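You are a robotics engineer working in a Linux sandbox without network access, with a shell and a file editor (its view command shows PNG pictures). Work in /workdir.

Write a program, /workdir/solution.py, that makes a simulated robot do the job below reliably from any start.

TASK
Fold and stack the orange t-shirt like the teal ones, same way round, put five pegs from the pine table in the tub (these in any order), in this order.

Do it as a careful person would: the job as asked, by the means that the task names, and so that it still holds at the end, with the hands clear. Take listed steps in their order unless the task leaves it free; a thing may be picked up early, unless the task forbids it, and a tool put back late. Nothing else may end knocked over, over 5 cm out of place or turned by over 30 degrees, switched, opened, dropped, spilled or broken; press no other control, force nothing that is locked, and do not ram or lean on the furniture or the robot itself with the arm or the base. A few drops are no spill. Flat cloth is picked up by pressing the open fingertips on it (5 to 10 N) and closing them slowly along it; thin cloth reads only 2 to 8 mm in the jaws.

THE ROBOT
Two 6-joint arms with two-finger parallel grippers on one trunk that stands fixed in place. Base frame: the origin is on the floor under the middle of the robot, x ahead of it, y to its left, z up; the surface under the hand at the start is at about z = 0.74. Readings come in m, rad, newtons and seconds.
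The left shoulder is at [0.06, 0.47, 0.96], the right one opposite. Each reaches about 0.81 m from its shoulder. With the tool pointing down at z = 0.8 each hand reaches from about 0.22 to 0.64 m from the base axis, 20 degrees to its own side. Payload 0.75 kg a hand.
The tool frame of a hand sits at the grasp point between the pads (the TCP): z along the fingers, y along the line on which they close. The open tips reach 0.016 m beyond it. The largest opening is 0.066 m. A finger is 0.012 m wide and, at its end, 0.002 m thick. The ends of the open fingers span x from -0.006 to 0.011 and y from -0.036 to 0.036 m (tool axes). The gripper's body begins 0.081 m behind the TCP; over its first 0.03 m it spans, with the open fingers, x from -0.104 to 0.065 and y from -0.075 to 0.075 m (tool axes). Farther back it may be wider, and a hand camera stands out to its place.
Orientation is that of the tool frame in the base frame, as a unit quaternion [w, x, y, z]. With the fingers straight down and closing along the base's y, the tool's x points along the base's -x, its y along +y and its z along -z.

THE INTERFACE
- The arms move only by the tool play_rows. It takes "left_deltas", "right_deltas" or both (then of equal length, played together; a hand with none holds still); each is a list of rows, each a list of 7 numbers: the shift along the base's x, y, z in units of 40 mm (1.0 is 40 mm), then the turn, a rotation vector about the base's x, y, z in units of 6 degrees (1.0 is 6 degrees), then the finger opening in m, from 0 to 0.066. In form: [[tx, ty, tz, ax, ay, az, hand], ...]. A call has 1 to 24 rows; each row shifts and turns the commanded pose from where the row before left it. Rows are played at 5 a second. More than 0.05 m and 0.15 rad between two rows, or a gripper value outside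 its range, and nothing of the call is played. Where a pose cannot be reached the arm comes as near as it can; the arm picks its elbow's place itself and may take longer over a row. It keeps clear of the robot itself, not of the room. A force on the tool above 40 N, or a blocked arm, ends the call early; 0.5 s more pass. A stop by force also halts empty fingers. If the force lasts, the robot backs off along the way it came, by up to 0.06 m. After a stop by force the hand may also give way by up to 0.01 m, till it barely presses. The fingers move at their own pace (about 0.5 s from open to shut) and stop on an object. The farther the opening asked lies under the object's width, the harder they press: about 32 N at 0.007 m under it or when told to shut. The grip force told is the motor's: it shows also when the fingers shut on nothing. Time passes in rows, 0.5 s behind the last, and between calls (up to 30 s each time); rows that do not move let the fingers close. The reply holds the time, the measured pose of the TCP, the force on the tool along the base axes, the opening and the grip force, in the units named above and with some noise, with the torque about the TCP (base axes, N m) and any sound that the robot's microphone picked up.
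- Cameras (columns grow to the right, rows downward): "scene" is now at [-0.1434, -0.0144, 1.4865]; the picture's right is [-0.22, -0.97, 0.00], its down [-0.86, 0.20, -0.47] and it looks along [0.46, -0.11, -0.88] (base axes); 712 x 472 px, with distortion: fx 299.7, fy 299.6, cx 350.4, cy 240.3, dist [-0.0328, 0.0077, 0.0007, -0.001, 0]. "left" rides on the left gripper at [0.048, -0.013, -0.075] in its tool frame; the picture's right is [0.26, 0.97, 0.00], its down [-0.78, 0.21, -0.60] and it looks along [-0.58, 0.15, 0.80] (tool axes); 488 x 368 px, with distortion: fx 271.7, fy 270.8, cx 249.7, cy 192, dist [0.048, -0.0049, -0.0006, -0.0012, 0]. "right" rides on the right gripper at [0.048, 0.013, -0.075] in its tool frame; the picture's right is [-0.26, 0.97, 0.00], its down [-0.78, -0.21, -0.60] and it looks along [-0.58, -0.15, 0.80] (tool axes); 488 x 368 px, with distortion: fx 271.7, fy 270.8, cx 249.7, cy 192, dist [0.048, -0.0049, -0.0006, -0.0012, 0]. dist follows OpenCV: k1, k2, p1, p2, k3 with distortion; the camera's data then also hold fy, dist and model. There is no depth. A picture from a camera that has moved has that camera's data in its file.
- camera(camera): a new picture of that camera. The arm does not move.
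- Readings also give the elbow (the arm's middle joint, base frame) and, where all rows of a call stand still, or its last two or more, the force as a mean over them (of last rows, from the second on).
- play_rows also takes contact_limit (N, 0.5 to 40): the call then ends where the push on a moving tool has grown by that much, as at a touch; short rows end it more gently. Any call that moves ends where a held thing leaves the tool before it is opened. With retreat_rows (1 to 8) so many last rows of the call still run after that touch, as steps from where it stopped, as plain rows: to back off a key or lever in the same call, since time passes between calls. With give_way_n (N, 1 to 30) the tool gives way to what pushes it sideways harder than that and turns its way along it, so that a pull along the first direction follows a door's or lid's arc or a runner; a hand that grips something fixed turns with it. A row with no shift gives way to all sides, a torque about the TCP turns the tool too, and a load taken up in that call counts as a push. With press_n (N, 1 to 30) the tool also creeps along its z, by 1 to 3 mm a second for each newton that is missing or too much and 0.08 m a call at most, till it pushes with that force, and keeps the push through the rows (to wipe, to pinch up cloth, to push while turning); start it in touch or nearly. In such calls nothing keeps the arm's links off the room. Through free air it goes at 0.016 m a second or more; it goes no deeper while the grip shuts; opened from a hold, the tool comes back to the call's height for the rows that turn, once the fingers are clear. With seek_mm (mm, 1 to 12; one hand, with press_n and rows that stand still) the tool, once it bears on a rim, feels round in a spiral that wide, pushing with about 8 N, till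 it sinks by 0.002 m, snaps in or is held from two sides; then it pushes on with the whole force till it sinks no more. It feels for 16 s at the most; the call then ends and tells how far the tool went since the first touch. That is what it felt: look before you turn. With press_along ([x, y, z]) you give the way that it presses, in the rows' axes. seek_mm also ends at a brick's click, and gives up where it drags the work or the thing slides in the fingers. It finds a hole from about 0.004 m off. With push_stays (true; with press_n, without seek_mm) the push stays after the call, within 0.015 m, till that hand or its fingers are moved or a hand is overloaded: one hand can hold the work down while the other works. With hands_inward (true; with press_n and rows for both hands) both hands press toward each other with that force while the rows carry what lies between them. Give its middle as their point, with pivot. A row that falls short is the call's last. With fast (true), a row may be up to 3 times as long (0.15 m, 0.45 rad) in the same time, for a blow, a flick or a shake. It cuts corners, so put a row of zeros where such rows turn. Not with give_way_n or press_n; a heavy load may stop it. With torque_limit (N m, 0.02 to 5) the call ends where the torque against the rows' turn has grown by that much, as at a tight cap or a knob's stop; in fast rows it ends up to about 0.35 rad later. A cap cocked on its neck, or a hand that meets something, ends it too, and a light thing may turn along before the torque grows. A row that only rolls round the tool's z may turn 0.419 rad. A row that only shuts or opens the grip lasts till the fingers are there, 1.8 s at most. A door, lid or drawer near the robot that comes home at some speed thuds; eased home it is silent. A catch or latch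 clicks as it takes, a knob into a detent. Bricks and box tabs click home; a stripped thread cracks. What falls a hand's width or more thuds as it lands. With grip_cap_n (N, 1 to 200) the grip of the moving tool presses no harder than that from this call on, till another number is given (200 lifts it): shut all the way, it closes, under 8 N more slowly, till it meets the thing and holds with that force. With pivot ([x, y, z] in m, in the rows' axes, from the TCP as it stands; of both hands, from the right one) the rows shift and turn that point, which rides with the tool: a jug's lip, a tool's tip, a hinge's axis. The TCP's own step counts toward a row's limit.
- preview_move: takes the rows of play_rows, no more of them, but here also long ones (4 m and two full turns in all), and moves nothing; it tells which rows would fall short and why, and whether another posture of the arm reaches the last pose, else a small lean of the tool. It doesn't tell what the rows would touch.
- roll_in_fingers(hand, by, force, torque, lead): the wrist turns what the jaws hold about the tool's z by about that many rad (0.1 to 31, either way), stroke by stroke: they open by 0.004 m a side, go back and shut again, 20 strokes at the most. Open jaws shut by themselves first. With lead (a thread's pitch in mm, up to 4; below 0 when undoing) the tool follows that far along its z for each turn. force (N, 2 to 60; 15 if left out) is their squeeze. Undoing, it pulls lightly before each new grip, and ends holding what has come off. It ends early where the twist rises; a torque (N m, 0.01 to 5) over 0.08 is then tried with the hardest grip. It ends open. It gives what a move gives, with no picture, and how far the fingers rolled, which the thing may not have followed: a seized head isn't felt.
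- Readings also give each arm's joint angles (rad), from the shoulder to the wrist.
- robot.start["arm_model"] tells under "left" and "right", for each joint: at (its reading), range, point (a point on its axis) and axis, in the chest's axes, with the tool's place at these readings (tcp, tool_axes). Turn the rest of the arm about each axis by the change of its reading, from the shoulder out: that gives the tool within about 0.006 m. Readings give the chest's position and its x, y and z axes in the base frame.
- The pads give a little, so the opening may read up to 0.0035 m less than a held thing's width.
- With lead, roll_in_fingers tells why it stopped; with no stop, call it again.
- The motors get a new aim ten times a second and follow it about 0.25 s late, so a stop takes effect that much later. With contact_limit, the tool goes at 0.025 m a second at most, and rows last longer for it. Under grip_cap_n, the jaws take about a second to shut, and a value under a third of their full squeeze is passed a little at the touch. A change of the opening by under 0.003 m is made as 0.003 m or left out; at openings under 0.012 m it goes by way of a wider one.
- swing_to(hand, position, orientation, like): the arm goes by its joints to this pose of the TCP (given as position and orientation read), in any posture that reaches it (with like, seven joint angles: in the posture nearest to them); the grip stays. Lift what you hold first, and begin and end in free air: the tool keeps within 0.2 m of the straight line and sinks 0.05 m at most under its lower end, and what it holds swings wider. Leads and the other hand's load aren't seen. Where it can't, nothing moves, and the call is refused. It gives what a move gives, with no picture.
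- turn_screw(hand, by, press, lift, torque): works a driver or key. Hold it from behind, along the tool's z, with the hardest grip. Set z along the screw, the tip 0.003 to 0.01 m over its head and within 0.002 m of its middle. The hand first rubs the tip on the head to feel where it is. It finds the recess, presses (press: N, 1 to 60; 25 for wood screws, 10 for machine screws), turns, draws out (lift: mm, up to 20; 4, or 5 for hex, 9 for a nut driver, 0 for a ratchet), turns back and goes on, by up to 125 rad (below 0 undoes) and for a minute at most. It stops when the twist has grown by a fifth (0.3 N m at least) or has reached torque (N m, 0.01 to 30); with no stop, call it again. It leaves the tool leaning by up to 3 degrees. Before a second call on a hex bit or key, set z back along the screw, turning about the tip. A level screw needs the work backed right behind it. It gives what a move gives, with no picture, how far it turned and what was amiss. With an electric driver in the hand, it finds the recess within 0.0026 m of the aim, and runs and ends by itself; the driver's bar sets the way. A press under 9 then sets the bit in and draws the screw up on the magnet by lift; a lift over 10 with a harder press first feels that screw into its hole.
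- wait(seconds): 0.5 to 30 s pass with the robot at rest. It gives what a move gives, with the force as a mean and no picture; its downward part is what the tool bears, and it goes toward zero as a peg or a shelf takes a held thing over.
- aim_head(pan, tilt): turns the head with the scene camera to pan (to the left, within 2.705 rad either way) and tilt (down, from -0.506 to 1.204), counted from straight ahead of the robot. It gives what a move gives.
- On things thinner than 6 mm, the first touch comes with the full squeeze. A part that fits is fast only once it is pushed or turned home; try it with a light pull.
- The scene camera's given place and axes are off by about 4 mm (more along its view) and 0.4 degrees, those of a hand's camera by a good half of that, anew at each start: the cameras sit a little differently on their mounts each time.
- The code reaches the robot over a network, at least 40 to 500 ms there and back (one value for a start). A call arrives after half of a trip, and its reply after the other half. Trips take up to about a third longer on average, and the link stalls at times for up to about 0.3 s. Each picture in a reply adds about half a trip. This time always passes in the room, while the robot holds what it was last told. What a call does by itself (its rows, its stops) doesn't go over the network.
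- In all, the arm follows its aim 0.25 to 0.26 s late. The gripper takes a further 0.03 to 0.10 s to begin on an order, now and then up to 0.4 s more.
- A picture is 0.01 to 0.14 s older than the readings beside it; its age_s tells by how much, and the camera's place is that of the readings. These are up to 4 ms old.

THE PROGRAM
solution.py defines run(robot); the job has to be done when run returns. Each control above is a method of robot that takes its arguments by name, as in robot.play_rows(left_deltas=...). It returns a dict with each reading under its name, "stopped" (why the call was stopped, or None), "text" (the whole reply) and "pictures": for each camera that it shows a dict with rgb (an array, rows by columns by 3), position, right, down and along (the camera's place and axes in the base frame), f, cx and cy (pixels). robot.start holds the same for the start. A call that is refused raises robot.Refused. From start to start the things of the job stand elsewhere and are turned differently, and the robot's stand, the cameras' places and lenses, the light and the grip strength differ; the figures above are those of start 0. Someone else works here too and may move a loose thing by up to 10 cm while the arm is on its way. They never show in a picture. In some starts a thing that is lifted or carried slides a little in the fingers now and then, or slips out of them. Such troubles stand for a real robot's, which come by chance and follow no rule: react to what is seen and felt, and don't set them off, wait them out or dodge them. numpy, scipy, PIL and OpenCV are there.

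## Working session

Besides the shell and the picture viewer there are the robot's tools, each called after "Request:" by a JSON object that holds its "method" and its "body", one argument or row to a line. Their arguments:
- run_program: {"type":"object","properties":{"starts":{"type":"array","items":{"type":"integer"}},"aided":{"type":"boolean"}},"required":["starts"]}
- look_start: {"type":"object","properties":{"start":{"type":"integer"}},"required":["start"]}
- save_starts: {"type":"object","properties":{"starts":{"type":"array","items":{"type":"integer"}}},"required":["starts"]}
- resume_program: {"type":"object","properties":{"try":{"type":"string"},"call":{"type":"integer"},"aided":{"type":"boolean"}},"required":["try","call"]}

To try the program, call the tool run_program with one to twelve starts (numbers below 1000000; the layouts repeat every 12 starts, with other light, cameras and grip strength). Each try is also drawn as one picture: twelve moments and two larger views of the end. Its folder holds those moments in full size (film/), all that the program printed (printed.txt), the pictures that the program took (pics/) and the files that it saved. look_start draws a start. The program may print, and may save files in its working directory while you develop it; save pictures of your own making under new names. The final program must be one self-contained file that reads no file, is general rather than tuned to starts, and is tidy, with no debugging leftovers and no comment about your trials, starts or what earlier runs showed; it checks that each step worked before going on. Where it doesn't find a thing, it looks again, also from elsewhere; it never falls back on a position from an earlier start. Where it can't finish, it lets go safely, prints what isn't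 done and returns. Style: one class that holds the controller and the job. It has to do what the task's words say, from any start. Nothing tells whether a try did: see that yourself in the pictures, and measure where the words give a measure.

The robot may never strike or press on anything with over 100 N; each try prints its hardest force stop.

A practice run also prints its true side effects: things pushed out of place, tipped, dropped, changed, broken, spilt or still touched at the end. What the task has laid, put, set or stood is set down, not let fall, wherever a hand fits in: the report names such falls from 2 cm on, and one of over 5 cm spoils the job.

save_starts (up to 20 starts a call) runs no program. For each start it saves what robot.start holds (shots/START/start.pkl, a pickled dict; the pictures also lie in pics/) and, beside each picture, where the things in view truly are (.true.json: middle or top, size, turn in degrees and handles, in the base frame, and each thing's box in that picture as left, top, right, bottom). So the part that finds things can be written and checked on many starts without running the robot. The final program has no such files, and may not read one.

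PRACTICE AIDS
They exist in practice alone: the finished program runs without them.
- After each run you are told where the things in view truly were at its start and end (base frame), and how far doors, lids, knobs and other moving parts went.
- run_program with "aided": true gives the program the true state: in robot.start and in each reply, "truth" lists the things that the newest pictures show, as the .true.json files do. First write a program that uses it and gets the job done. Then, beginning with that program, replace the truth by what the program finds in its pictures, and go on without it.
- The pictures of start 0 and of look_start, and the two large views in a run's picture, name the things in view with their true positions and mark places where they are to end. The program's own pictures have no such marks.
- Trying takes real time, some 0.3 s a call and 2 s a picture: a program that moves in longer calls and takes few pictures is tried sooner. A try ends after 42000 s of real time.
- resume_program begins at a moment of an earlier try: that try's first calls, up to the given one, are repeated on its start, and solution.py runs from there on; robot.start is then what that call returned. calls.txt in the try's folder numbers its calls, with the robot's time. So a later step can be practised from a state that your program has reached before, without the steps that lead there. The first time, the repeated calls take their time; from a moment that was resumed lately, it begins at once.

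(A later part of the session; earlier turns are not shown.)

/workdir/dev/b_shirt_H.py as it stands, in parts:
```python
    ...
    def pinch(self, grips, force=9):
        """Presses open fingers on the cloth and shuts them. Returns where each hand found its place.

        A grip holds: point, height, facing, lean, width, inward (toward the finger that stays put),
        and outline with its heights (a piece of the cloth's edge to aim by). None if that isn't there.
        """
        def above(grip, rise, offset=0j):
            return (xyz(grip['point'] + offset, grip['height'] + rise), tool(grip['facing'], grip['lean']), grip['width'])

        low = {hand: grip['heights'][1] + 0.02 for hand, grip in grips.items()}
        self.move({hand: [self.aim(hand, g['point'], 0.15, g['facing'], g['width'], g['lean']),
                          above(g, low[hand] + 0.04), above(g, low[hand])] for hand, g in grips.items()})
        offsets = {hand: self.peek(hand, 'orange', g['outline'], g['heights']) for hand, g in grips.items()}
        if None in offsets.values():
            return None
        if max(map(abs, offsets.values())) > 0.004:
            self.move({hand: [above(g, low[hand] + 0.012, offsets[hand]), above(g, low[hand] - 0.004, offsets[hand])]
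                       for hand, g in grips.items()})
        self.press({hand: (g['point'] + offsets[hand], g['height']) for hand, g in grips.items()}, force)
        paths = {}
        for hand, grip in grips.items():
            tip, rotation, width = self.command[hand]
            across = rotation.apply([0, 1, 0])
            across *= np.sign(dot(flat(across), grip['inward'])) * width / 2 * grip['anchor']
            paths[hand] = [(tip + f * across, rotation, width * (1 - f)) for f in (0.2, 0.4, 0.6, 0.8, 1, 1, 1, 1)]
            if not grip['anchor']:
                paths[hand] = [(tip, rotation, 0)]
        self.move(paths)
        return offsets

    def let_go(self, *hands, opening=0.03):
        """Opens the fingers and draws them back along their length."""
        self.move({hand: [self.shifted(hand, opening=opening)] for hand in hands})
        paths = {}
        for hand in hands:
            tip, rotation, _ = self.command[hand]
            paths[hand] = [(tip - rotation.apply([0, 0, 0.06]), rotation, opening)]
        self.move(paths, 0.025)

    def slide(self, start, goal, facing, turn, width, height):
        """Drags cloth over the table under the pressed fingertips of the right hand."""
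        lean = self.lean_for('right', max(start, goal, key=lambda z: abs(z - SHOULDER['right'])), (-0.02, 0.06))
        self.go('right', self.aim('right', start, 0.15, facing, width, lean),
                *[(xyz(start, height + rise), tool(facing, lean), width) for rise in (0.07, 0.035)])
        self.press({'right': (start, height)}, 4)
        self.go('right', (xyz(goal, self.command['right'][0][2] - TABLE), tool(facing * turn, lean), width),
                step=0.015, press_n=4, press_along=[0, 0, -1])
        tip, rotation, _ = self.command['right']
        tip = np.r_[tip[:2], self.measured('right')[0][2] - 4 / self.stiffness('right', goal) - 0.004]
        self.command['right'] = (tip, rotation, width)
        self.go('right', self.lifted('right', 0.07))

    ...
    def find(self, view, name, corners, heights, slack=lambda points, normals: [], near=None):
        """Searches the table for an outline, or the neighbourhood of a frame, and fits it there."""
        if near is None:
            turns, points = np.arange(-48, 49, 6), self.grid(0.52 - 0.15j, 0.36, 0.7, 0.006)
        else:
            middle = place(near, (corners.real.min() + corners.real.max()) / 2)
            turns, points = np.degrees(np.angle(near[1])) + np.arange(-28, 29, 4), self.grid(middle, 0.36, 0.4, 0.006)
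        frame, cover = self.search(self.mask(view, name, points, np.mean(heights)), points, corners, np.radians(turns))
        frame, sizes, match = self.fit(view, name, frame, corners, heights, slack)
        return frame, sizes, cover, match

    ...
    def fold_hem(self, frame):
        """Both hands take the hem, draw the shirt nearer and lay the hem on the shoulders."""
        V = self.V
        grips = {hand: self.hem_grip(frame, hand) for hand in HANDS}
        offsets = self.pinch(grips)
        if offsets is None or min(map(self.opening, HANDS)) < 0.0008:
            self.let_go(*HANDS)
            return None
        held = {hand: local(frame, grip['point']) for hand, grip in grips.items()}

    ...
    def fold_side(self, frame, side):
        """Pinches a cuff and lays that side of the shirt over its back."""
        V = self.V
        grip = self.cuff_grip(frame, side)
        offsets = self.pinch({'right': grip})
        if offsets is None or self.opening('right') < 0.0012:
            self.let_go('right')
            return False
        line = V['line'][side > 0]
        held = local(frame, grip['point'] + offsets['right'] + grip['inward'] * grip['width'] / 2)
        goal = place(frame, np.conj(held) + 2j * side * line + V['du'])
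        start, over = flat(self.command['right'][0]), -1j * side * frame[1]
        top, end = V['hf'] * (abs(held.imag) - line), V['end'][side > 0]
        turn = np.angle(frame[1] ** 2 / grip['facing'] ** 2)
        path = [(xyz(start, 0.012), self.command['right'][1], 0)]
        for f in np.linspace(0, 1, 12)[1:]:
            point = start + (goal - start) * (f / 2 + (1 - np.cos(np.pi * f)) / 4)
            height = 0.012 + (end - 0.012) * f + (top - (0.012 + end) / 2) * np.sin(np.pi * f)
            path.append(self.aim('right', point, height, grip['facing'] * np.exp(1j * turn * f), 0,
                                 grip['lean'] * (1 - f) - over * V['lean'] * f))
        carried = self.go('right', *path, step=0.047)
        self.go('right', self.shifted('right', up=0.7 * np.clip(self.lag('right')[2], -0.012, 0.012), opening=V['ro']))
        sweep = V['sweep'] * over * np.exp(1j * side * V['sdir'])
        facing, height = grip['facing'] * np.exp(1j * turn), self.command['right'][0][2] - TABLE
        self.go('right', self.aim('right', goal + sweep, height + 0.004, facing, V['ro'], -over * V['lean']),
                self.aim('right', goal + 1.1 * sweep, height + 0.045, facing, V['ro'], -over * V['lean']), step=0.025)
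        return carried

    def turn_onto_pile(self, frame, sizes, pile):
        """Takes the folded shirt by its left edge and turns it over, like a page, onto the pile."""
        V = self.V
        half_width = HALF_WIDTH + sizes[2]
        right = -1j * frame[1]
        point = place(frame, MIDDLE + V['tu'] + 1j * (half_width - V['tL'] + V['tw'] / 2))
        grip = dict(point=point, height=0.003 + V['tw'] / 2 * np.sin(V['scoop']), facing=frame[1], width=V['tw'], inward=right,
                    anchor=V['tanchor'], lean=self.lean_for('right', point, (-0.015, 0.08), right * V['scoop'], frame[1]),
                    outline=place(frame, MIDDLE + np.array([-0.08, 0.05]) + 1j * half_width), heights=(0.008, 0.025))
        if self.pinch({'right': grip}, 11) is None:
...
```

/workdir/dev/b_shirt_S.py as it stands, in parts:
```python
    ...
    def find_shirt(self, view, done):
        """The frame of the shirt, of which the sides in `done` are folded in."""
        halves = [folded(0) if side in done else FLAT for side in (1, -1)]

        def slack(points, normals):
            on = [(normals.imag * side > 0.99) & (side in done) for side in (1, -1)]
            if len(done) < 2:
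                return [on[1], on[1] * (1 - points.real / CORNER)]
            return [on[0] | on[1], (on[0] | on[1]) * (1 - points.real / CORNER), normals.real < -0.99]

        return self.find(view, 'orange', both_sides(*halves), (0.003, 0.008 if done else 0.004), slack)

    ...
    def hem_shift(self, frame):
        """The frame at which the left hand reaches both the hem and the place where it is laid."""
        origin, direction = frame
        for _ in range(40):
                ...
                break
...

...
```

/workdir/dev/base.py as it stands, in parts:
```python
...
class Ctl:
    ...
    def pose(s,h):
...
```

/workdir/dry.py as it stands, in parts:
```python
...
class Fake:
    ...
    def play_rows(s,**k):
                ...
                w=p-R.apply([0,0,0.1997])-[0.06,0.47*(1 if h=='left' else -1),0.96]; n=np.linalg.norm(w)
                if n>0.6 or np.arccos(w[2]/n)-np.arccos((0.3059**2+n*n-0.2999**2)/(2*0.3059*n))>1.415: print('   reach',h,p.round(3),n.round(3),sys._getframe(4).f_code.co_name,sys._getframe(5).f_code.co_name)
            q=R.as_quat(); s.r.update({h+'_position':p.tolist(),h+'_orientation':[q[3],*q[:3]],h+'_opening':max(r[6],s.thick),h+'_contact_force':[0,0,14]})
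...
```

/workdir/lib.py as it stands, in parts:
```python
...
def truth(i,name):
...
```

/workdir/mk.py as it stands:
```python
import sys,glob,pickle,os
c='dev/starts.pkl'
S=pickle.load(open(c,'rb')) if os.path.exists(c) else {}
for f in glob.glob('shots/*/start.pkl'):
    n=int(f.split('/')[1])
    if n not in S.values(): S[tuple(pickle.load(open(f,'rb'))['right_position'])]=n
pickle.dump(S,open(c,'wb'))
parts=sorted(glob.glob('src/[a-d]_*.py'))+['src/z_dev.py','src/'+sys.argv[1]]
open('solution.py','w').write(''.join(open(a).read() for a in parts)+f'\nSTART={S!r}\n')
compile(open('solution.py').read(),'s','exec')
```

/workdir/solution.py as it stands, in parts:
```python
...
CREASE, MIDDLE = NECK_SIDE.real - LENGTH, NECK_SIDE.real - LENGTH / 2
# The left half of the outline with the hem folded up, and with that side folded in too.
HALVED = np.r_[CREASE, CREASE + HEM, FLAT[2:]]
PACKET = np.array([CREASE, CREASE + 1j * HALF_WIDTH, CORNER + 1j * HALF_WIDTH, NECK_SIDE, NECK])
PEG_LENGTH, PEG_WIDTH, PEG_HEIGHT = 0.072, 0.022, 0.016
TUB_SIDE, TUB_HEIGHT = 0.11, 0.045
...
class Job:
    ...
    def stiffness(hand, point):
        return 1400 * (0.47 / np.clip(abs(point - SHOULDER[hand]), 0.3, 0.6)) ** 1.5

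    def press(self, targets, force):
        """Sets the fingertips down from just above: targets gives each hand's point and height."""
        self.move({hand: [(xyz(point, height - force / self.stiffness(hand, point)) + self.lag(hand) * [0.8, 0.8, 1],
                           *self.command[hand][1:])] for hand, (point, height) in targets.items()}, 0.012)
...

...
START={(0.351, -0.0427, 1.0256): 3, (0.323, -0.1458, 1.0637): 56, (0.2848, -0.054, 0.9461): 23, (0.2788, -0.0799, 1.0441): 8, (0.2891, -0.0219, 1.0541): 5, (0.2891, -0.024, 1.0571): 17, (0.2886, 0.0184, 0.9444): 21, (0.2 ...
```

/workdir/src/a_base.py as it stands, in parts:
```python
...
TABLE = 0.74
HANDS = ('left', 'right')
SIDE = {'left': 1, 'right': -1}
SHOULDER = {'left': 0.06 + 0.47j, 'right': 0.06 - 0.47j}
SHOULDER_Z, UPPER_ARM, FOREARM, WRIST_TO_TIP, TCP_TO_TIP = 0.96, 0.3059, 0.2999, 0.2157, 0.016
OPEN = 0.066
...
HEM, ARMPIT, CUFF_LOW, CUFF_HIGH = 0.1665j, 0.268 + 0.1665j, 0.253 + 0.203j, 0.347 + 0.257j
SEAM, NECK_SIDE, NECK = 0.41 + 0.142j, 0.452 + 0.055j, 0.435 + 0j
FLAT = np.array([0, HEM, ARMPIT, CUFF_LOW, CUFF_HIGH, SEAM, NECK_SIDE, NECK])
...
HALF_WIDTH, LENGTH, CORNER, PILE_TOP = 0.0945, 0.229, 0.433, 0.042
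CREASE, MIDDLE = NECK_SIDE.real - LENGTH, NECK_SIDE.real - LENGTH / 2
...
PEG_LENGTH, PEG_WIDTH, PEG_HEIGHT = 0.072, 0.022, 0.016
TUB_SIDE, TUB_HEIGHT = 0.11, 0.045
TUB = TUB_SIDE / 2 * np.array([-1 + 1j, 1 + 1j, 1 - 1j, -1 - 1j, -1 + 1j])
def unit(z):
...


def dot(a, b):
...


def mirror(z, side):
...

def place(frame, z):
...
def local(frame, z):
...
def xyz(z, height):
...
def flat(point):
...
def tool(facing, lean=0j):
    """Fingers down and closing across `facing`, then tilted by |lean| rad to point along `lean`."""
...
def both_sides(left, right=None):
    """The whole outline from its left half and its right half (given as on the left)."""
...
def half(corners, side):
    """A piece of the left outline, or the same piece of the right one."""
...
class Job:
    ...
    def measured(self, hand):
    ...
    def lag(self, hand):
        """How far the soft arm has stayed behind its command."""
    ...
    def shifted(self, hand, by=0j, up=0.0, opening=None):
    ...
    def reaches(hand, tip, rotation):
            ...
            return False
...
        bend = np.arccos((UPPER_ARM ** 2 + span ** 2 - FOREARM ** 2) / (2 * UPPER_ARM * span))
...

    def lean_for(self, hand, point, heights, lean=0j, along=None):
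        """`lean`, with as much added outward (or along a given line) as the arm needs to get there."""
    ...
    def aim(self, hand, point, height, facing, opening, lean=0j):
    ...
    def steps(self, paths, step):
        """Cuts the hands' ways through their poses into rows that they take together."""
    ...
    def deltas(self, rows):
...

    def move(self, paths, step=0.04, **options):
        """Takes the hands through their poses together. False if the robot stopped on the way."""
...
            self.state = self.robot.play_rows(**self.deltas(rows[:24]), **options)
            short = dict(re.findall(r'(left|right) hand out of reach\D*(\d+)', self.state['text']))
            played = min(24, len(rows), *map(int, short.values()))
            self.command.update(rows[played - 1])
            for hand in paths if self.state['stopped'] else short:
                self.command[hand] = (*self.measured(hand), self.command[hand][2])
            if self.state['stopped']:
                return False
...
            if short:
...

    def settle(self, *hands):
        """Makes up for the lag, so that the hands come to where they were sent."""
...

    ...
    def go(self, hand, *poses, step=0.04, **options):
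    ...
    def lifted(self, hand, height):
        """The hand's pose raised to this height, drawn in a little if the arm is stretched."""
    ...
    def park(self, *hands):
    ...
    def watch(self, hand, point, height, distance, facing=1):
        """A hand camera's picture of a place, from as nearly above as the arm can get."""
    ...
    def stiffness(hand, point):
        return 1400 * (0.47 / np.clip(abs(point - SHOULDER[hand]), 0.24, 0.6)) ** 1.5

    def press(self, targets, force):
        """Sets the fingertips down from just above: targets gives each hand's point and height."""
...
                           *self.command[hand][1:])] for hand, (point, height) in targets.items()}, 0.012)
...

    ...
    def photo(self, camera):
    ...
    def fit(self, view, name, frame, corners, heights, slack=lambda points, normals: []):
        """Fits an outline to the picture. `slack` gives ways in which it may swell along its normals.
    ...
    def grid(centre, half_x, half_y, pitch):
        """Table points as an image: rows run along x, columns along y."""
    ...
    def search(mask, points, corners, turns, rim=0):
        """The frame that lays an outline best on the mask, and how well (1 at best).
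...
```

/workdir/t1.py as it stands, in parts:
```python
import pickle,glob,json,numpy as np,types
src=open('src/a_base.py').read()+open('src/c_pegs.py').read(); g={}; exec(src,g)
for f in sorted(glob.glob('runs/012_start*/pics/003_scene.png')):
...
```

```bash
cd /workdir; cp src/b_shirt.py dev/b_shirt_H.py; python3 - <<'E'
s=open('src/a_base.py').read()
s=s.replace('''# The left half of the outline with the hem folded up, and with that side folded in too.
HALVED = np.r_[CREASE, CREASE + HEM, FLAT[2:]]
PACKET = np.array([CREASE, CREASE + 1j * HALF_WIDTH, CORNER + 1j * HALF_WIDTH, NECK_SIDE, NECK])
''','''# The left half of the outline with that side folded in, and with the hem folded up too.
STRIP = np.array([0, 1j * HALF_WIDTH, CORNER + 1j * HALF_WIDTH, NECK_SIDE, NECK])
PACKET = STRIP + [CREASE, CREASE, 0, 0, 0]
''')
s=s.replace('''        bend = np.arccos((UPPER_ARM ** 2 + span ** 2 - FOREARM ** 2) / (2 * UPPER_ARM * span))
        return np.arccos(wrist[2] / span) - bend < 1.38
''','''        slope = np.arccos(wrist[2] / span)
        bend = np.arccos((UPPER_ARM ** 2 + span ** 2 - FOREARM ** 2) / (2 * UPPER_ARM * span))
        forearm = np.r_[wrist[:2] / abs(flat(wrist)) * np.sin(slope + bend), np.cos(slope + bend)]
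        return slope - bend < 1.38 and forearm @ rotation.apply([0, 0, 1]) > np.cos(2.12)
''')
old=s[s.index("    def move(self"):s.index("    def settle(")]
new='''    def move(self, paths, step=0.04, **options):
        """Takes the hands through their poses together. False if the robot stopped on the way."""
        rows, misses = self.steps(paths, step), 0
        while rows and misses < 4:
            self.state = self.robot.play_rows(**self.deltas(rows[:24]), **options)
            short = dict(re.findall(r'(left|right) hand out of reach\\D*(\\d+)', self.state['text']))
            played = min(24, len(rows), *map(int, short.values()))
            self.command.update(rows[played - 1])
            for hand in paths if self.state['stopped'] else short:
                self.command[hand] = (*self.measured(hand), self.command[hand][2])
            if self.state['stopped']:
                return False
            rows, misses = rows[played:], misses + bool(short)
            if short:
                rows = self.steps({hand: [row[hand] for row in rows] for hand in paths}, step)
        return not rows

'''
s=s.replace(old,new)
s=s.replace("np.clip(abs(point - SHOULDER[hand]), 0.3, 0.6)","np.clip(abs(point - SHOULDER[hand]), 0.24, 0.6)")
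s=s.replace("self.move({hand: [(xyz(point, height - force / self.stiffness(hand, point)) + self.lag(hand) * [0.8, 0.8, 1],","self.move({hand: [(xyz(point, height + 0.002 - force / self.stiffness(hand, point)) + self.lag(hand) * [0.8, 0.8, 1],")
open('src/a_base.py','w').write(s)
E
grep -h "g=[0-9] \|g=1[0-9] " runs/013_start{0,1,2,4,5,7}/log.txt | grep -E "^pinch" | grep -vE "o=[1-9][0-9]\." | head -20; grep -E "^(take_peg|set_peg|press|let_go|pegs)|NOTE" runs/013_start7/log.txt | tail -42 | head -24 | cut -c1-130
```

```text
pinch     #55 t=84 l tip=[0.254,-0.136,0.003] lag=[-5,0,-13] L=17 F=[-6,20,12] o=0.0 g=18 
pinch     #55 t=84 r tip=[0.246,-0.449,-0.0] lag=[-1,0,-2] L=15 F=[0,1,17] o=0.0 g=17 
pinch     #65 t=103 l tip=[0.258,-0.131,0.003] lag=[-6,3,-15] L=16 F=[3,-7,10] o=0.0 g=18 
pinch     #75 t=127 r tip=[0.254,-0.43,-0.0] lag=[-2,0,-3] L=15 F=[-3,2,18] o=3.4 g=3 
pinch     #106 t=168 r tip=[0.513,-0.461,0.001] lag=[1,2,1] L=0 F=[-2,-1,8] o=0.0 g=14 
pinch     #116 t=182 r tip=[0.517,-0.445,0.001] lag=[0,4,-1] L=0 F=[-17,-3,11] o=6.1 g=3 
pinch     #131 t=209 r tip=[0.326,-0.196,0.002] lag=[0,-3,4] L=8 F=[10,13,4] o=6.7 g=10 
pinch     #53 t=80 l tip=[0.251,-0.01,0.009] lag=[-1,6,-16] L=17 F=[-1,6,15] o=4.8 g=7 
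pinch     #53 t=80 r tip=[0.279,-0.29,0.002] lag=[0,-3,-15] L=16 F=[-3,1,16] o=4.1 g=8 
pinch     #96 t=137 r tip=[0.363,-0.354,0.001] lag=[-1,4,-15] L=2 F=[-12,-8,17] o=6.8 g=5 
pinch     #26 t=42 r tip=[0.245,-0.222,0.007] lag=[-1,-1,-15] L=16 F=[-3,-2,12] o=1.3 g=2 
pinch     #55 t=78 l tip=[0.235,-0.167,0.015] lag=[-3,5,-19] L=35 F=[3,-7,12] o=4.0 g=3 
pinch     #92 t=125 r tip=[0.344,-0.033,0.003] lag=[2,-7,-4] L=0 F=[8,19,10] o=5.8 g=4 
pinch     #103 t=141 r tip=[0.339,-0.453,0.003] lag=[1,2,-4] L=1 F=[-11,-5,9] o=4.9 g=6 
press     #184 t=245 l tip=[0.379,0.26,0.002] lag=[-5,3,-24] L=1 F=[3,-3,10] o=49.9 g=0 
take_peg  #185 t=246 l tip=[0.379,0.26,0.002] lag=[-5,3,-24] L=1 F=[2,0,4] o=16.0 g=32 
take_peg  #186 t=247 l tip=[0.373,0.264,0.019] lag=[1,-1,-11] L=2 F=[10,-7,-10] o=16.0 g=32 
take_peg  #187 t=248 l tip=[0.373,0.266,0.106] lag=[1,-3,-6] L=3 F=[-3,1,-9] o=16.0 g=32 
pegs      #188 t=251 l tip=[0.695,0.302,0.124] lag=[-1,3,-14] L=21 F=[-29,7,-2] o=16.0 g=32 
   NOTE #189 tub (5+0j) 0.24 0.25
set_peg   #190 t=252 l tip=[0.68,0.306,0.061] lag=[-4,3,-21] L=16 F=[8,-3,4] o=16.0 g=32 
set_peg   #191 t=255 l tip=[0.675,0.309,0.02] lag=[0,0,0] L=15 F=[-17,5,-1] o=16.0 g=31 stopped in row 2 (left hand): the force on
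let_go    #192 t=256 l tip=[0.675,0.309,0.027] lag=[0,0,-7] L=15 F=[-28,7,1] o=28.1 g=0 
let_go    #193 t=257 l tip=[0.659,0.313,0.066] lag=[0,0,12] L=14 F=[30,-8,-5] o=28.1 g=0 
   NOTE #195 scene tub 0.681+0.306j 0.28 0.92
take_peg  #196 t=264 l tip=[0.451,0.163,0.132] lag=[-1,-7,-12] L=1 F=[-16,12,-2] o=66.1 g=0 
take_peg  #197 t=265 l tip=[0.455,0.158,0.066] lag=[-5,-3,-16] L=1 F=[5,-2,5] o=66.1 g=0 
   NOTE #198 peg 2 (2+3j)
take_peg  #199 t=266 l tip=[0.455,0.159,0.048] lag=[-3,0,-16] L=1 F=[4,-3,5] o=50.0 g=0 
press     #200 t=268 l tip=[0.453,0.159,0.002] lag=[-4,-1,-19] L=1 F=[-1,1,13] o=49.9 g=0 
take_peg  #201 t=268 l tip=[0.45,0.153,0.002] lag=[0,6,-19] L=1 F=[2,-7,11] o=15.8 g=32 
take_peg  #202 t=269 l tip=[0.446,0.163,0.005] lag=[4,-4,7] L=3 F=[7,-6,-8] o=15.8 g=32 
take_peg  #203 t=270 l tip=[0.448,0.163,0.091] lag=[1,-4,9] L=3 F=[-3,1,-8] o=15.8 g=32 
pegs      #204 t=274 l tip=[0.683,0.305,0.117] lag=[-2,1,-7] L=15 F=[-33,7,-2] o=15.8 g=32 
   NOTE #205 tub (1-3j) 0.01 0.44
set_peg   #206 t=275 l tip=[0.702,0.301,0.054] lag=[-4,-3,-14] L=19 F=[9,-2,6] o=15.8 g=32 
set_peg   #207 t=278 l tip=[0.701,0.298,0.024] lag=[0,0,0] L=20 F=[-6,2,1] o=15.8 g=32 stopped in row 2 (left hand): the force on 
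let_go    #208 t=279 l tip=[0.7,0.299,0.024] lag=[1,0,0] L=19 F=[-26,6,0] o=27.9 g=0 
```

```bash
cd /workdir; cat > src/b_shirt.py <<'E'

    # ------------------------------------------------------------------ cloth handling

    def pinch(self, grips, force=9):
        """Presses open fingers on the cloth and shuts them. Returns where each hand found its place.

        A grip holds: point, height, facing, lean, width, inward (toward the finger that stays put),
        and outline with its heights (a piece of the cloth's edge to aim by). None if that isn't there.
        """
        def above(grip, rise, offset=0j):
            return (xyz(grip['point'] + offset, grip['height'] + rise), tool(grip['facing'], grip['lean']), grip['width'])

        low = {hand: grip['heights'][1] + 0.02 for hand, grip in grips.items()}
        self.move({hand: [self.aim(hand, g['point'], 0.15, g['facing'], g['width'], g['lean']),
                          above(g, low[hand] + 0.04), above(g, low[hand])] for hand, g in grips.items()})
        offsets = {hand: self.peek(hand, 'orange', g['outline'], g['heights']) for hand, g in grips.items()}
        if None in offsets.values():
            return None
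        if max(map(abs, offsets.values())) > 0.004:
            self.move({hand: [above(g, low[hand] + 0.012, offsets[hand]), above(g, low[hand] - 0.004, offsets[hand])]
                       for hand, g in grips.items()})
        self.press({hand: (g['point'] + offsets[hand], g['height']) for hand, g in grips.items()}, force)
        self.note('pressed', grips)
        paths = {}
        for hand, grip in grips.items():
            tip, rotation, width = self.command[hand]
            across = rotation.apply([0, 1, 0])
            across *= np.sign(dot(flat(across), grip['inward'])) * width / 2 * grip['anchor']
            paths[hand] = [(tip + f * across, rotation, width * (1 - f) * (width * (1 - f) > 0.0124))
                           for f in (0.16, 0.32, 0.48, 0.64, 0.8, 0.92, 1, 1, 1, 1)]
        self.move(paths, **self.V['cap'])
        return offsets

    def let_go(self, *hands, opening=0.03):
        """Opens the fingers and draws them back along their length."""
        self.move({hand: [self.shifted(hand, opening=opening)] for hand in hands})
        paths = {}
        for hand in hands:
            tip, rotation, _ = self.command[hand]
            paths[hand] = [(tip - rotation.apply([0, 0, 0.06]), rotation, opening)]
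        self.move(paths, 0.025)

    def slide(self, start, goal, facing, turn, width, height):
        """Drags cloth over the table under the pressed fingertips of the right hand."""
        lean = self.lean_for('right', max(start, goal, key=lambda z: abs(z - SHOULDER['right'])), (-0.02, 0.06))
        self.go('right', self.aim('right', start, 0.15, facing, width, lean),
                *[(xyz(start, height + rise), tool(facing, lean), width) for rise in (0.07, 0.035)])
        self.press({'right': (start, height)}, 4)
        self.go('right', (xyz(goal + 0.006 * unit(goal - start), self.command['right'][0][2] - TABLE), tool(facing * turn, lean), width),
                step=0.015, press_n=4, press_along=[0, 0, -1])
        tip, rotation, _ = self.command['right']
        tip = np.r_[tip[:2], self.measured('right')[0][2] - 4 / self.stiffness('right', goal) - 0.004]
        self.command['right'] = (tip, rotation, width)
        self.go('right', self.lifted('right', 0.07))

    # ------------------------------------------------------------------ the shirt

    def survey(self):
        self.park(*HANDS)
        return self.photo('scene')

    def find(self, view, name, corners, heights, slack=lambda points, normals: [], near=None):
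        """Searches the table for an outline, or the neighbourhood of a frame, and fits it there."""
        if near is None:
            turns, points = np.arange(-48, 49, 6), self.grid(0.52 - 0.15j, 0.36, 0.7, 0.006)
        else:
            middle = place(near, (corners.real.min() + corners.real.max()) / 2)
            turns, points = np.degrees(np.angle(near[1])) + np.arange(-28, 29, 4), self.grid(middle, 0.36, 0.4, 0.006)
        frame, cover = self.search(self.mask(view, name, points, np.mean(heights)), points, corners, np.radians(turns))
        frame, sizes, match = self.fit(view, name, frame, corners, heights, slack)
        return frame, sizes, cover, match

    def find_shirt(self, view, done):
        """The frame of the shirt, of which the sides in `done` are folded in."""
        halves = [STRIP if side in done else FLAT for side in (1, -1)]

        def slack(points, normals):
            on = [(normals.imag * side > 0.99) & (side in done) for side in (1, -1)]
            if len(done) < 2:
                return [on[1], on[1] * (1 - points.real / CORNER)]
            return [on[0] | on[1], (on[0] | on[1]) * (1 - points.real / CORNER), normals.real < -0.99]

        return self.find(view, 'orange', both_sides(*halves), (0.003, 0.008 if done else 0.004), slack)

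    def find_packet(self, view, near, base=0.0):
        return self.find(view, 'orange', both_sides(PACKET), (base + 0.008, base + 0.02), packet_slack, near)

    def find_pile(self, view, near=None):
        return self.find(view, 'teal', both_sides(PACKET), (0.008, 0.034), packet_slack, near)

    def cuff_grip(self, frame, side):
        V = self.V
        inward = mirror(0.5 - 0.866j, side)
        point = place(frame, mirror(CUFF_LOW + V['at'] * (CUFF_HIGH - CUFF_LOW), side) + inward * (V['w'] / 2 + V['in']))
        facing = frame[1] * inward * 1j * side
        return dict(point=point, height=0.002, facing=facing, width=V['w'], inward=frame[1] * inward, anchor=V['anchor'],
                    lean=self.lean_for('right', point, (-0.015, 0.06), along=facing), heights=(0.003, 0.003),
                    outline=place(frame, half([0.2 + HEM, ARMPIT, CUFF_LOW, CUFF_HIGH], side)))

    def fold_side(self, frame, side):
        """Pinches a cuff and lays that side of the shirt over its back."""
        V = self.V
        grip = self.cuff_grip(frame, side)
        offsets = self.pinch({'right': grip})
        if offsets is None or self.opening('right') < 0.0012:
            self.let_go('right')
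            return False
        frame = (frame[0] + offsets['right'], frame[1])
        held = local(frame, grip['point'] + offsets['right'] + grip['inward'] * grip['width'] / 2)
        goal = place(frame, np.conj(held) + 2j * side * V['line'] + V['du'] + (0 if V['anchor'] else 0.008j * side))
        start, over = flat(self.command['right'][0]), -1j * side * frame[1]
        top, end = V['hf'] * (abs(held.imag) - V['line']), V['end'][side > 0]
        turn = np.angle(frame[1] ** 2 / grip['facing'] ** 2)
        path = [(xyz(start, 0.012), self.command['right'][1], 0)]
        for f in np.linspace(0, 1, 12)[1:]:
            point = start + (goal - start) * (f / 2 + (1 - np.cos(np.pi * f)) / 4)
            height = 0.012 + (end - 0.012) * f + (top - (0.012 + end) / 2) * np.sin(np.pi * f)
            path.append(self.aim('right', point, height, grip['facing'] * np.exp(1j * turn * f), 0,
                                 grip['lean'] * (1 - f) - over * V['lean'] * f))
        carried = self.go('right', *path, step=0.047)
        self.go('right', self.shifted('right', up=0.7 * np.clip(self.lag('right')[2], -0.012, 0.012), opening=V['ro']))
        sweep = V['sweep'] * over * np.exp(1j * side * V['sdir'])
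        facing, height = grip['facing'] * np.exp(1j * turn), self.command['right'][0][2] - TABLE
        self.go('right', self.aim('right', goal + sweep, height + 0.004, facing, V['ro'], -over * V['lean']),
                self.aim('right', goal + 1.1 * sweep, height + 0.045, facing, V['ro'], -over * V['lean']), step=0.025)
        return carried

    def shift_strip(self, frame, goal):
        """Slides the shoulders and then the hem to their new places."""
        for at, pivot in ((0.36, 0.10), (0.10, 0.36)):
            start, target = place(frame, at), place(goal, at)
            direction = unit((target - place(frame, pivot)) / (at - pivot))
            if abs(target - start) > 0.012:
                self.slide(start, target, frame[1] * 1j, direction / frame[1], 0.02, 0.006)
                frame = (target - direction * at, direction)

    def hem_grip(self, frame, hand, corner):
        V, side = self.V, SIDE[hand]
        inward = -1j * side * frame[1]
        point = place(frame, corner + V['hu']) + inward * (V['hL'] - V['hw'] / 2)
        lean = self.lean_for(hand, point, (-0.01, 0.07), 0.44 * inward, along=inward)
        edge = corner.real + 1j * abs(corner.imag)
        return dict(point=point, height=0.002 + V['hw'] / 2 * np.sin(abs(lean)), facing=frame[1], width=V['hw'],
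                    inward=inward, anchor=V['hanchor'], lean=lean, heights=(0.005, 0.01),
                    outline=place(frame, half([corner.real + 0.02j, edge, edge + 0.07], side)))

    def hem_shift(self, frame):
        """The frame at which the left hand reaches both the hem and the place where it is laid."""
        origin, direction = frame
        origin += direction * max(0, self.V['x0'] - origin.real)
        for _ in range(60):
            laid = origin + direction * (self.V['collar'] - origin.real) / direction.real + direction * (-0.03 + 0.07j)
            if abs(origin + direction * (0.03 + 0.07j) - SHOULDER['left']) < 0.645 and abs(laid - SHOULDER['left']) < 0.675:
                break
            origin += 0.005j
        return (origin, direction) if abs(origin - frame[0]) > 0.015 else None

    def find_shoulders(self, view, frame, wide):
        """The frame of the part of the strip that lies on the table while the hem is held up."""
        corners = both_sides(STRIP + [0.3, 0.3 + 1j * wide, 1j * wide, 0, 0])
        points = self.grid(place(frame, 0.42), 0.12, 0.2, 0.004)
        found, _ = self.search(self.mask(view, 'orange', points, 0.006), points, corners,
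                               np.angle(frame[1]) + np.radians(np.arange(-18, 19, 3)), 5)
        found, _, match = self.fit(view, 'orange', found, corners[1:-1], (0.004, 0.008))
        return found, match

    def fold_hem(self, frame, sizes):
        """Both hands take the hem, draw the shirt nearer and lay the hem on the shoulders."""
        V = self.V
        wide, taper, longer = sizes
        grips = {hand: self.hem_grip(frame, hand, mirror(-np.clip(longer, -0.02, 0.01) + 1j * (HALF_WIDTH + wide + taper), SIDE[hand]))
                 for hand in HANDS}
        offsets = self.pinch(grips)
        if offsets is None or min(map(self.opening, HANDS)) < 0.0008:
            self.let_go(*HANDS)
            return None
        held = {hand: local(frame, grip['point'] + offsets[hand]).imag - SIDE[hand] * V['slack'] for hand, grip in grips.items()}

        def both(frame, u, height, f):
            return {hand: self.aim(hand, place(frame, u + 1j * held[hand]), height, frame[1], 0,
                                   grip['lean'] * (1 - f) - 0.38j * SIDE[hand] * frame[1] * f) for hand, grip in grips.items()}

        def carry(*stops):
            return self.move({hand: [stop[hand] for stop in stops] for hand in HANDS}, 0.03)

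        back = (V['hx'] - frame[0].real) / frame[1].real
        top = np.interp(V['collar'] - V['hx'], [0.22, 0.25, 0.305, 0.33], [0.28, 0.25, 0.22, 0.2])
        good = carry(both(frame, 0.025, 0.035, 0), both(frame, max(back, 0.01), 0.13, 0.1))
        self.settle(*HANDS)
        lags = {hand: self.lag(hand) for hand in HANDS}
        good = good and carry({hand: (pose[0] + lags[hand] * V['comp'], *pose[1:]) for hand, pose in both(frame, back, top, 0.3).items()})
        frame = (place(frame, back + V['collar'] - V['hx'] - NECK.real), frame[1])
        found, match = self.find_shoulders(self.photo('scene'), frame, wide)
        frame = self.note('top', frame, found, match)
        frame = (place(frame, -1j * V['bias']), frame[1])
        good = good and carry(both(frame, 0.215, 0.19, 0.5), both(frame, 0.305, 0.14, 0.7), both(frame, 0.365, 0.07, 0.9))
        for hand in HANDS:
            self.peek(hand, 'orange', place(frame, half([0.39 + 1j * (HALF_WIDTH + wide), CORNER + 1j * (HALF_WIDTH + wide), NECK_SIDE, NECK], SIDE[hand])), (0.004, 0.008))
        good = good and carry({hand: (pose[0] + self.lag(hand), *pose[1:]) for hand, pose in both(frame, V['ue'], 0.03, 1).items()})
        self.let_go(*HANDS, opening=0.025)
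        return frame

    def turn_onto_pile(self, frame, sizes, pile):
        """Takes the folded shirt by its left edge and turns it over, like a page, onto the pile."""
        V = self.V
        half_width, middle = HALF_WIDTH + sizes[0], MIDDLE + V['tu']
        right = -1j * frame[1]
        for scoop, width, depth, anchor in V['tries']:
            point = place(frame, middle + 1j * (half_width - depth + width / 2 * np.cos(scoop)))
            grip = dict(point=point, height=0.003 + width / 2 * np.sin(scoop), facing=frame[1], width=width, inward=right,
                        anchor=anchor, lean=self.lean_for('right', point, (-0.015, 0.08), right * scoop, frame[1]),
                        outline=place(frame, middle + np.array([-0.08, 0.05]) + 1j * half_width), heights=(0.008, 0.025))
            if self.pinch({'right': grip}, 10) is None:
                return False
            start = flat(self.command['right'][0])
            self.go('right', (xyz(start, 0.02), self.command['right'][1], 0))
            self.note('carry')
            if self.opening('right') > 0.0038 or (scoop, width, depth, anchor) == V['tries'][-1]:
                break
            self.let_go('right', opening=0.05)

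        end, via = place(pile, middle - 0.08j), place(pile, middle + 0.2j)
        f = np.linspace(0, 1, 200)
        curve = (1 - f) ** 2 * start + 2 * f * (1 - f) * via + f * f * end
        gone = np.r_[0, np.cumsum(np.abs(np.diff(curve)))]
        total, path = gone[-1], []
        for d in np.linspace(0, total, int(total / 0.03) + 1)[1:]:
            f = min(1, d / 0.3)
            height = np.interp(d, [0, 0.03, 0.06, 0.1, min(total - 0.22, 0.3), total - 0.13, total], [0.02, 0.06, 0.085, 0.1, 0.125, 0.125, 0.068])
            path.append(self.aim('right', np.interp(d, gone, curve), height, frame[1] * (pile[1] / frame[1]) ** f, 0,
                                 (1 - f) * right * scoop + f * 1j * pile[1] * V['el']))
        n = len(path)
        for i, j in ((0, n // 4), (n // 4, n // 2), (n // 2, n - 2), (n - 2, n)):
            self.go('right', *path[i:j], step=0.047)
            self.note('carry')
        self.let_go('right', opening=0.035)
        return True

    def u_turn(self, frame, sizes, pile):
        V = self.V
        crease = CREASE - sizes[1]
        point = place(frame, crease + V['cL'] - V['cw'] / 2)
        grip = dict(point=point, height=0.004, facing=1j * frame[1], width=V['cw'], inward=frame[1], anchor=0,
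                    lean=self.lean_for('right', point, (-0.015, 0.08)),
                    outline=place(frame, crease + np.array([-0.06j, 0.06j])), heights=(0.008, 0.025))
        if self.pinch({'right': grip}, 10) is None:
            return False
        start = flat(self.command['right'][0])
        self.go('right', (xyz(start, 0.02), self.command['right'][1], 0))
        a, b = start + frame[1] * V['run'], place(pile, MIDDLE + V['entry'])
        pull = V['bulge'] * abs(a - b)
        f = np.linspace(0, 1, 200)
        bend = (1 - f) ** 3 * a + 3 * f * (1 - f) ** 2 * (a + pull * frame[1]) + 3 * f * f * (1 - f) * (b + pull * pile[1]) + f ** 3 * b
        curve = np.r_[start + (a - start) * f[:-1], bend, b + (place(pile, CREASE + 0.015) - b) * f[1:]]
        gone = np.r_[0, np.cumsum(np.abs(np.diff(curve)))]
        total, path, tail = gone[-1], [], a - frame[1] * 0.125
        for d in np.linspace(0, total, int(total / 0.03) + 1)[1:]:
            here = np.interp(d, gone, curve)
            if d > V['run']:
                tail = here - 0.125 * unit(here - tail)
            heading = unit(here - tail) if d > V['run'] else frame[1]
            H = V['uh']
            height = np.interp(d, [0, 0.03, 0.06, 0.1, 0.2, total - 0.25, total - 0.15, total], [0.02, 0.06, 0.085, 0.1, H, max(H, 0.125), 0.125, 0.068])
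            path.append(self.aim('right', here, height, 1j * heading, 0, -heading * np.interp(d, [total - 0.3, total], [0, 0.35])))
        n = len(path)
        for i, j in ((0, 9), (9, 14), (14, 19), (19, n - 3), (n - 3, n)):
            self.go('right', *path[i:j], step=0.047)
            self.note('carry')
        self.let_go('right', opening=0.035)
        return True

    def shirt(self):
        V = self.V
        self.state = self.robot.aim_head(pan=-0.2, tilt=0.92)
        view = self.survey()
        frame = self.find_shirt(view, ())[0]
        self.note('start', frame)
        for side, done in ((-1, (-1,)), (1, (-1, 1))):
            goal = frame
            while abs(self.cuff_grip(goal, side)['point'] - SHOULDER['right']) > 0.695:
                goal = (goal[0] - (0.005 if goal[0].real > 0.235 else 0.005j), goal[1])
            if abs(goal[0] - frame[0]) > 0.007:
                self.slide(place(frame, 0.245 - 0.01j), place(goal, 0.245 - 0.01j), frame[1] * 1j, 1, OPEN, 0.004)
                frame = self.find_shirt(self.survey(), done[:-1])[0]
                self.note('slid', frame)
            for _ in range(3):
                if self.fold_side(frame, side):
                    break
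                frame = self.find_shirt(self.survey(), done[:-1])[0]
            frame, sizes, _, _ = self.find_shirt(self.survey(), done)
            self.note('side', frame)
        goal = self.hem_shift(frame)
        if goal:
            self.shift_strip(frame, goal)
            frame, sizes, _, _ = self.find_shirt(self.survey(), done)
        self.note('strip', frame)
        for _ in range(3):
            laid = self.fold_hem(frame, sizes)
            view = self.survey()
            if laid:
                break
            frame, sizes, _, _ = self.find_shirt(view, done)
        else:
            return False
        frame, sizes, _, _ = self.find_packet(view, laid)
        pile = self.find_pile(view)[0]
        self.note('packet', frame)
        self.find_pile(self.watch('right', place(pile, MIDDLE), PILE_TOP, 0.38, pile[1]), pile)
        (self.u_turn if V['flip'] == 'U' else self.turn_onto_pile)(frame, sizes, pile)
        self.find_packet(self.survey(), pile, PILE_TOP)
        self.find_packet(self.watch('right', place(pile, MIDDLE), PILE_TOP, 0.38, pile[1]), pile, PILE_TOP)
        self.note('end', pile)
E
cat > src/c_pegs.py <<'E'

    # ------------------------------------------------------------------ the pegs

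    def find_pegs(self, view, centre=0.52 + 0.1j, half_x=0.36, half_y=0.75, pitch=0.002):
        """The frames of the pegs that the picture shows around a place, the nearest to it first."""
        points = self.grid(centre, half_x, half_y, pitch)
        mask = (self.mask(view, 'blue', points, PEG_HEIGHT * 0.6) > 0).astype(np.uint8)
        mask = cv2.morphologyEx(mask, cv2.MORPH_CLOSE, np.ones((int(0.006 / pitch),) * 2))
        count, labels = cv2.connectedComponents(mask)
        pegs = []
        for blob in (points[labels == k] for k in range(1, count)):
            if not 0.0004 < len(blob) * pitch ** 2 < 0.007:
                continue
            direction = np.sqrt(unit(((blob - blob.mean()) ** 2).sum()))
            own = local((blob.mean(), direction), blob)
            low, high = np.percentile(own.real, [1, 99])
            if high - low > 0.4 * PEG_LENGTH:
                pegs.append((blob.mean() + direction * (low + high) / 2, direction))
        return sorted(pegs, key=lambda peg: abs(peg[0] - centre))

    def find_tub(self, view, centre=0.52 + 0.1j, half_x=0.36, half_y=0.75):
        points = self.grid(centre, half_x, half_y, 0.005)
        mask = self.mask(view, 'white', points, TUB_HEIGHT / 2)
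        mask[self.mask(view, 'blue', points, TUB_HEIGHT / 2) > 0] = 0.5
        frame, cover = self.search(mask, points, 1.15 * TUB, np.radians(np.arange(0, 90, 10)), 6)
        frame, _, match = self.fit(view, 'white', frame, TUB, (0.0, TUB_HEIGHT))
        return frame, cover, match

    def take_peg(self, peg):
        """Picks up the peg at or near this frame with the left hand and lifts it. False if it didn't."""
        def over(height, opening):
            facing = peg[1] * np.sign(dot(peg[1], peg[0] - SHOULDER['left']))
            return xyz(peg[0], height), tool(facing, self.lean_for('left', peg[0], (-0.015, 0.06))), opening

        self.go('left', self.lifted('left', 0.12), over(0.12, OPEN), step=0.045)
        for _ in range(4):
            self.go('left', over(0.075, OPEN), over(0.05, OPEN))
            seen = self.find_pegs(self.photo('left'), peg[0], 0.15, 0.15, 0.001)
            self.note(f'peg {len(seen)} {seen and np.round((seen[0][0] - peg[0]) * 1000)}')
            if not seen:
                return False
            moved, peg = abs(seen[0][0] - peg[0]), seen[0]
            if moved < 0.022:
                break
        tilt = abs(over(0, 0)[1].apply([0, 1, 0])[2])
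        opening = 0.05 - 0.02 * tilt
        self.go('left', over(0.055, opening), over(0.028, opening))
        tip, rotation, _ = over(0.004 + tilt * opening / 2, opening)
        self.go('left', (tip + self.lag('left'), rotation, opening), step=0.015)
        self.go('left', self.shifted('left', up=-0.5 * tilt * opening / 2, opening=0), *[self.shifted('left', up=-0.5 * tilt * opening / 2, opening=0)] * 2)
        gripped = self.holds_peg()
        self.go('left', self.shifted('left', up=0.03, opening=0 if gripped else opening), step=0.03)
        self.go('left', self.lifted('left', 0.1))
        return gripped and self.holds_peg()

    def holds_peg(self):
        return self.command['left'][2] == 0 and 0.005 < self.opening('left') < 0.03

    def set_peg(self, point, facing, height, lean=0j):
        """Lowers the peg from above a place till it touches or is nearly down, and lets go."""
        rotation = tool(facing, self.lean_for('left', point, (0.0, 0.09), lean))
        self.go('left', *[(xyz(point, h), rotation, 0) for h in (0.09, 0.055)])
        for h in (height + 0.015, height):
            push = self.state['left_contact_force'][2]
            self.go('left', (xyz(point, h) + self.lag('left'), rotation, 0), step=0.02)
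            if self.state['left_contact_force'][2] > push + 3:
                break
        self.go('left', self.shifted('left', opening=self.opening('left') + 0.01))
        self.go('left', self.shifted('left', 0.008 * unit(point - SHOULDER['left']) - 0.04 * flat(rotation.apply([0, 0, 1])), 0.09), step=0.025)

    def pegs(self):
        stored = 0
        for _ in range(9):
            view = self.survey()
            tub, cover, match = self.find_tub(view)
            self.note(f'scene tub {tub[0]:.3f} {cover:.2f} {match:.2f}')
            if cover < 0.2 and match < 0.6 or tub[0].imag < -0.1:
                break
            loose = [peg for peg in self.find_pegs(view) if max(abs(local(tub, peg[0]).real), abs(local(tub, peg[0]).imag)) > 0.065]
            if not loose:
                break
            if not self.take_peg(min(loose, key=lambda peg: abs(peg[0] - SHOULDER['left']))):
                continue
            outward = tub[1] * 1j ** round(np.angle((tub[0] - SHOULDER['left']) / tub[1]) / (np.pi / 2))
            facing = max(1j * outward, -1j * outward, key=lambda way: dot(way, tub[0] - SHOULDER['left']))
            self.go('left', self.aim('left', tub[0], 0.11, facing, 0, 0.25 * outward), step=0.045)
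            near, _, match = self.fit(self.photo('left'), 'white', tub, TUB, (0.0, TUB_HEIGHT))
            self.note(f'tub {np.round((near[0] - tub[0]) * 1000)} {match:.2f}')
            if match > 0.3:
                tub = near
            slot, height = ((0.028, 0.012), (0.003, 0.012), (-0.016, 0.016), (0.022, 0.026), (-0.002, 0.026))[min(stored, 4)]
            self.set_peg(tub[0] + outward * slot, facing, height, 0.25 * outward * (slot > 0.01))
            stored += 1

    def run(self):
        self.shirt()
        self.pegs()
E
cat > src/z_dev.py <<'E'


import time
LOG = open('log.txt', 'w')
def say(*a): print(*a, file=LOG, flush=True)
def cz(z, k=3): return f'({z.real:.{k}f},{z.imag:.{k}f})'
def cf(f): return f'{cz(f[0])}@{np.degrees(np.angle(f[1])):.1f}'
class Budget(BaseException): pass
class Spy:
    def __init__(s, robot): s.robot, s.start, s.Refused, s.n, s.truth, s.t0 = robot, robot.start, robot.Refused, 0, {}, time.time()
    def __getattr__(s, name):
        def call(*a, **k):
            if name != 'preview_move': s.n += 1
            if s.n > 420 or time.time() - s.t0 > 4200: raise Budget()
            r = getattr(s.robot, name)(*a, **k)
            for t in r.get('truth') or []:
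                s.truth[t['name'] + ('2' if t['name'].startswith('folded') and t['centre'][2] > 0.76 else '')] = t
            return r
        return call
class Dev(Job):
    V = {}
    def move(s, paths, step=0.04, **o):
        import sys
        ok = super().move(paths, step, **o); f = sys._getframe(1)
        while f.f_code.co_name in ('go', 'carry', '<lambda>'): f = f.f_back
        for h in paths:
            r = s.state; z = s.measured(h)[1].apply([0, 0, 1])
            say(f"{f.f_code.co_name:9.9s} #{s.robot.n} t={r['time_s']:.0f}/{time.time()-s.robot.t0:.0f} {h[0]} tip={np.round(s.measured(h)[0]-[0,0,TABLE],3).tolist()} lag={np.round(s.lag(h)*1e3).astype(int).tolist()} L={np.degrees(np.arccos(-z[2])):.0f} F={np.round(r[h+'_contact_force']).astype(int).tolist()} o={r[h+'_opening']*1e3:.1f} g={r[h+'_gripper_force']:.0f} {r['stopped'] or ''}".replace(', ', ','))
        for l in s.state['text'].split('\n'):
            if 'short' in l or 'sound' in l or 'heard' in l: say('   !!', l[:200])
        return ok
    def peek(s, hand, name, *a, **k):
        e = super().peek(hand, name, *a, **k); say('   PEEK', f'#{s.robot.n}', hand, name, None if e is None else cz(e * 1e3, 1)); return e
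    def find(s, view, name, *a, **k):
        r = super().find(view, name, *a, **k); say('   FIND', f'#{s.robot.n}', view['camera'], name, cf(r[0]), 'mid', cz(place(r[0], MIDDLE)), np.round(r[1] * 1e3).tolist(), round(r[2], 2), round(r[3], 2)); return r
    def note(s, tag, frame=None, *more):
        if tag == 'carry':
            say('   SNAP carry', s.robot.n + 1); s.photo('left'); s.photo('scene'); return
        if tag == 'pressed':
            for h in frame: say('   SNAP pressed', s.robot.n + 1, h); s.photo(h)
            return
        if frame is None: say('   NOTE', f'#{s.robot.n}', tag); return
        if tag == 'top':
            say('   SNAP', tag, s.robot.n, cf(frame), 'found', cf(more[0]), round(more[1], 2))
            for c in ('left', 'right'): s.photo(c)
        t = s.robot.truth.get('orange t-shirt')
        uv = lambda p: cz(local(frame, complex(*p[:2])))[:-1] + f',{p[2]-TABLE:.3f})'
        if t: say('   SHIRT', tag, 'own', *map(uv, t['own_corners']), 'neck', uv(t['neck']), f"top {t['top_z']-TABLE:.3f} mid", uv(t['centre']))
        if tag == 'top':
            if not t: return more[0] if more[1] > 0.25 else frame
            neck = complex(*t['neck'][:2]); e = local(more[0], neck) - 0.437; say('   ERR top', cz(e * 1e3, 0))
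            if abs(e) < 0.02 and more[1] > 0.25: return more[0]
            d = unit(neck - place(frame, 0.16))
            return neck - d * 0.437, d
        if tag == 'end':
            if t: say('   CORNERS', *map(uv, t['corners']))
            for k, t in s.robot.truth.items():
                if k.startswith('folded'): say('   PILE', uv(t['centre']), round(t['yaw'] + 90 - np.degrees(np.angle(frame[1])), 1))
        if tag in ('strip', 'packet'):
            s.watch('right', place(frame, MIDDLE if tag == 'packet' else 0.21), 0.01, 0.46 if tag == 'strip' else 0.36, frame[1])
            say('   SNAP', tag, s.robot.n, cf(frame))
        if tag == 'strip': s.park('right')
        if tag == 'packet': s.go('left', s.aim('left', 0.40 + 0.12j, 0.2, -1j, OPEN, -0.6j))
def run(robot):
    n = START.get(tuple(robot.start['right_position']))
    job = Dev(Spy(robot)); job.V = variant(n); say(n, job.V); job.V = {**BASE, **job.V}
    try: getattr(job, job.V.get('only', 'run'))()
    except Budget: say('BUDGET')
E
cat > src/v14.py <<'E'
D = np.radians
T0, T1, T2, T3 = (0.0, 0.05, 0.035, 0), (0.61, 0.066, 0.045, -1), (0.3, 0.06, 0.042, 0), (0.12, 0.06, 0.045, 1)
BASE = {'w': 0.04, 'in': 0.003, **dict(at=0.5, anchor=1, line=0.1, du=0.016, hf=0.55, end=(0.018, 0.032), lean=0.61, ro=0.012, sweep=0.055, sdir=0.3,
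        hw=0.05, hL=0.03, hu=0.012, hanchor=-1, slack=0.0, collar=0.49, hx=0.2, ue=0.408, x0=0.245, comp=1, bias=0.003, cap={},
        tu=-0.005, tries=[T0, T1], el=0.61, flip='W', cL=0.035, cw=0.05, run=0.27, entry=0.12, bulge=0.6, uh=0.13)}
STARTS = [0, 1, 2, 3, 4, 5, 6, 7, 8, 9, 10, 11]
def variant(n):
    k = STARTS.index(n); V = {}
    if k % 2: V.update(cap=dict(grip_cap_n=30))
    if k % 4 >= 2: V.update(anchor=0, w=0.042, line=0.098, end=(0.016, 0.026))
    V.update({0: dict(flip='U'), 7: dict(flip='U', uh=0.17), 10: dict(flip='U', uh=0.11), 5: dict(flip='U', uh=0.15),
              1: dict(tries=[T0, T1]), 2: dict(tries=[T1, T0]), 3: dict(tries=[T2, T1]), 4: dict(tries=[T3, T1]),
              6: dict(tries=[T0, T1]), 8: dict(tries=[T1, T0]), 9: dict(tries=[T2, T1]), 11: dict(tries=[T3, T1])}[n])
    return V
E
python3 mk.py v14.py && sed -i 's/sys._getframe(4).f_code.co_name,sys._getframe(5).f_code.co_name/sys._getframe(4).f_code.co_name,sys._getframe(5).f_code.co_name/' dry.py && timeout 300 python3 dry.py 0,3 2>&1 | tail -20
```

```text
<string>:816: RuntimeWarning: invalid value encountered in arccos
<string>:816: RuntimeWarning: invalid value encountered in arccos
0 rows 579
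3 rows 1008
```

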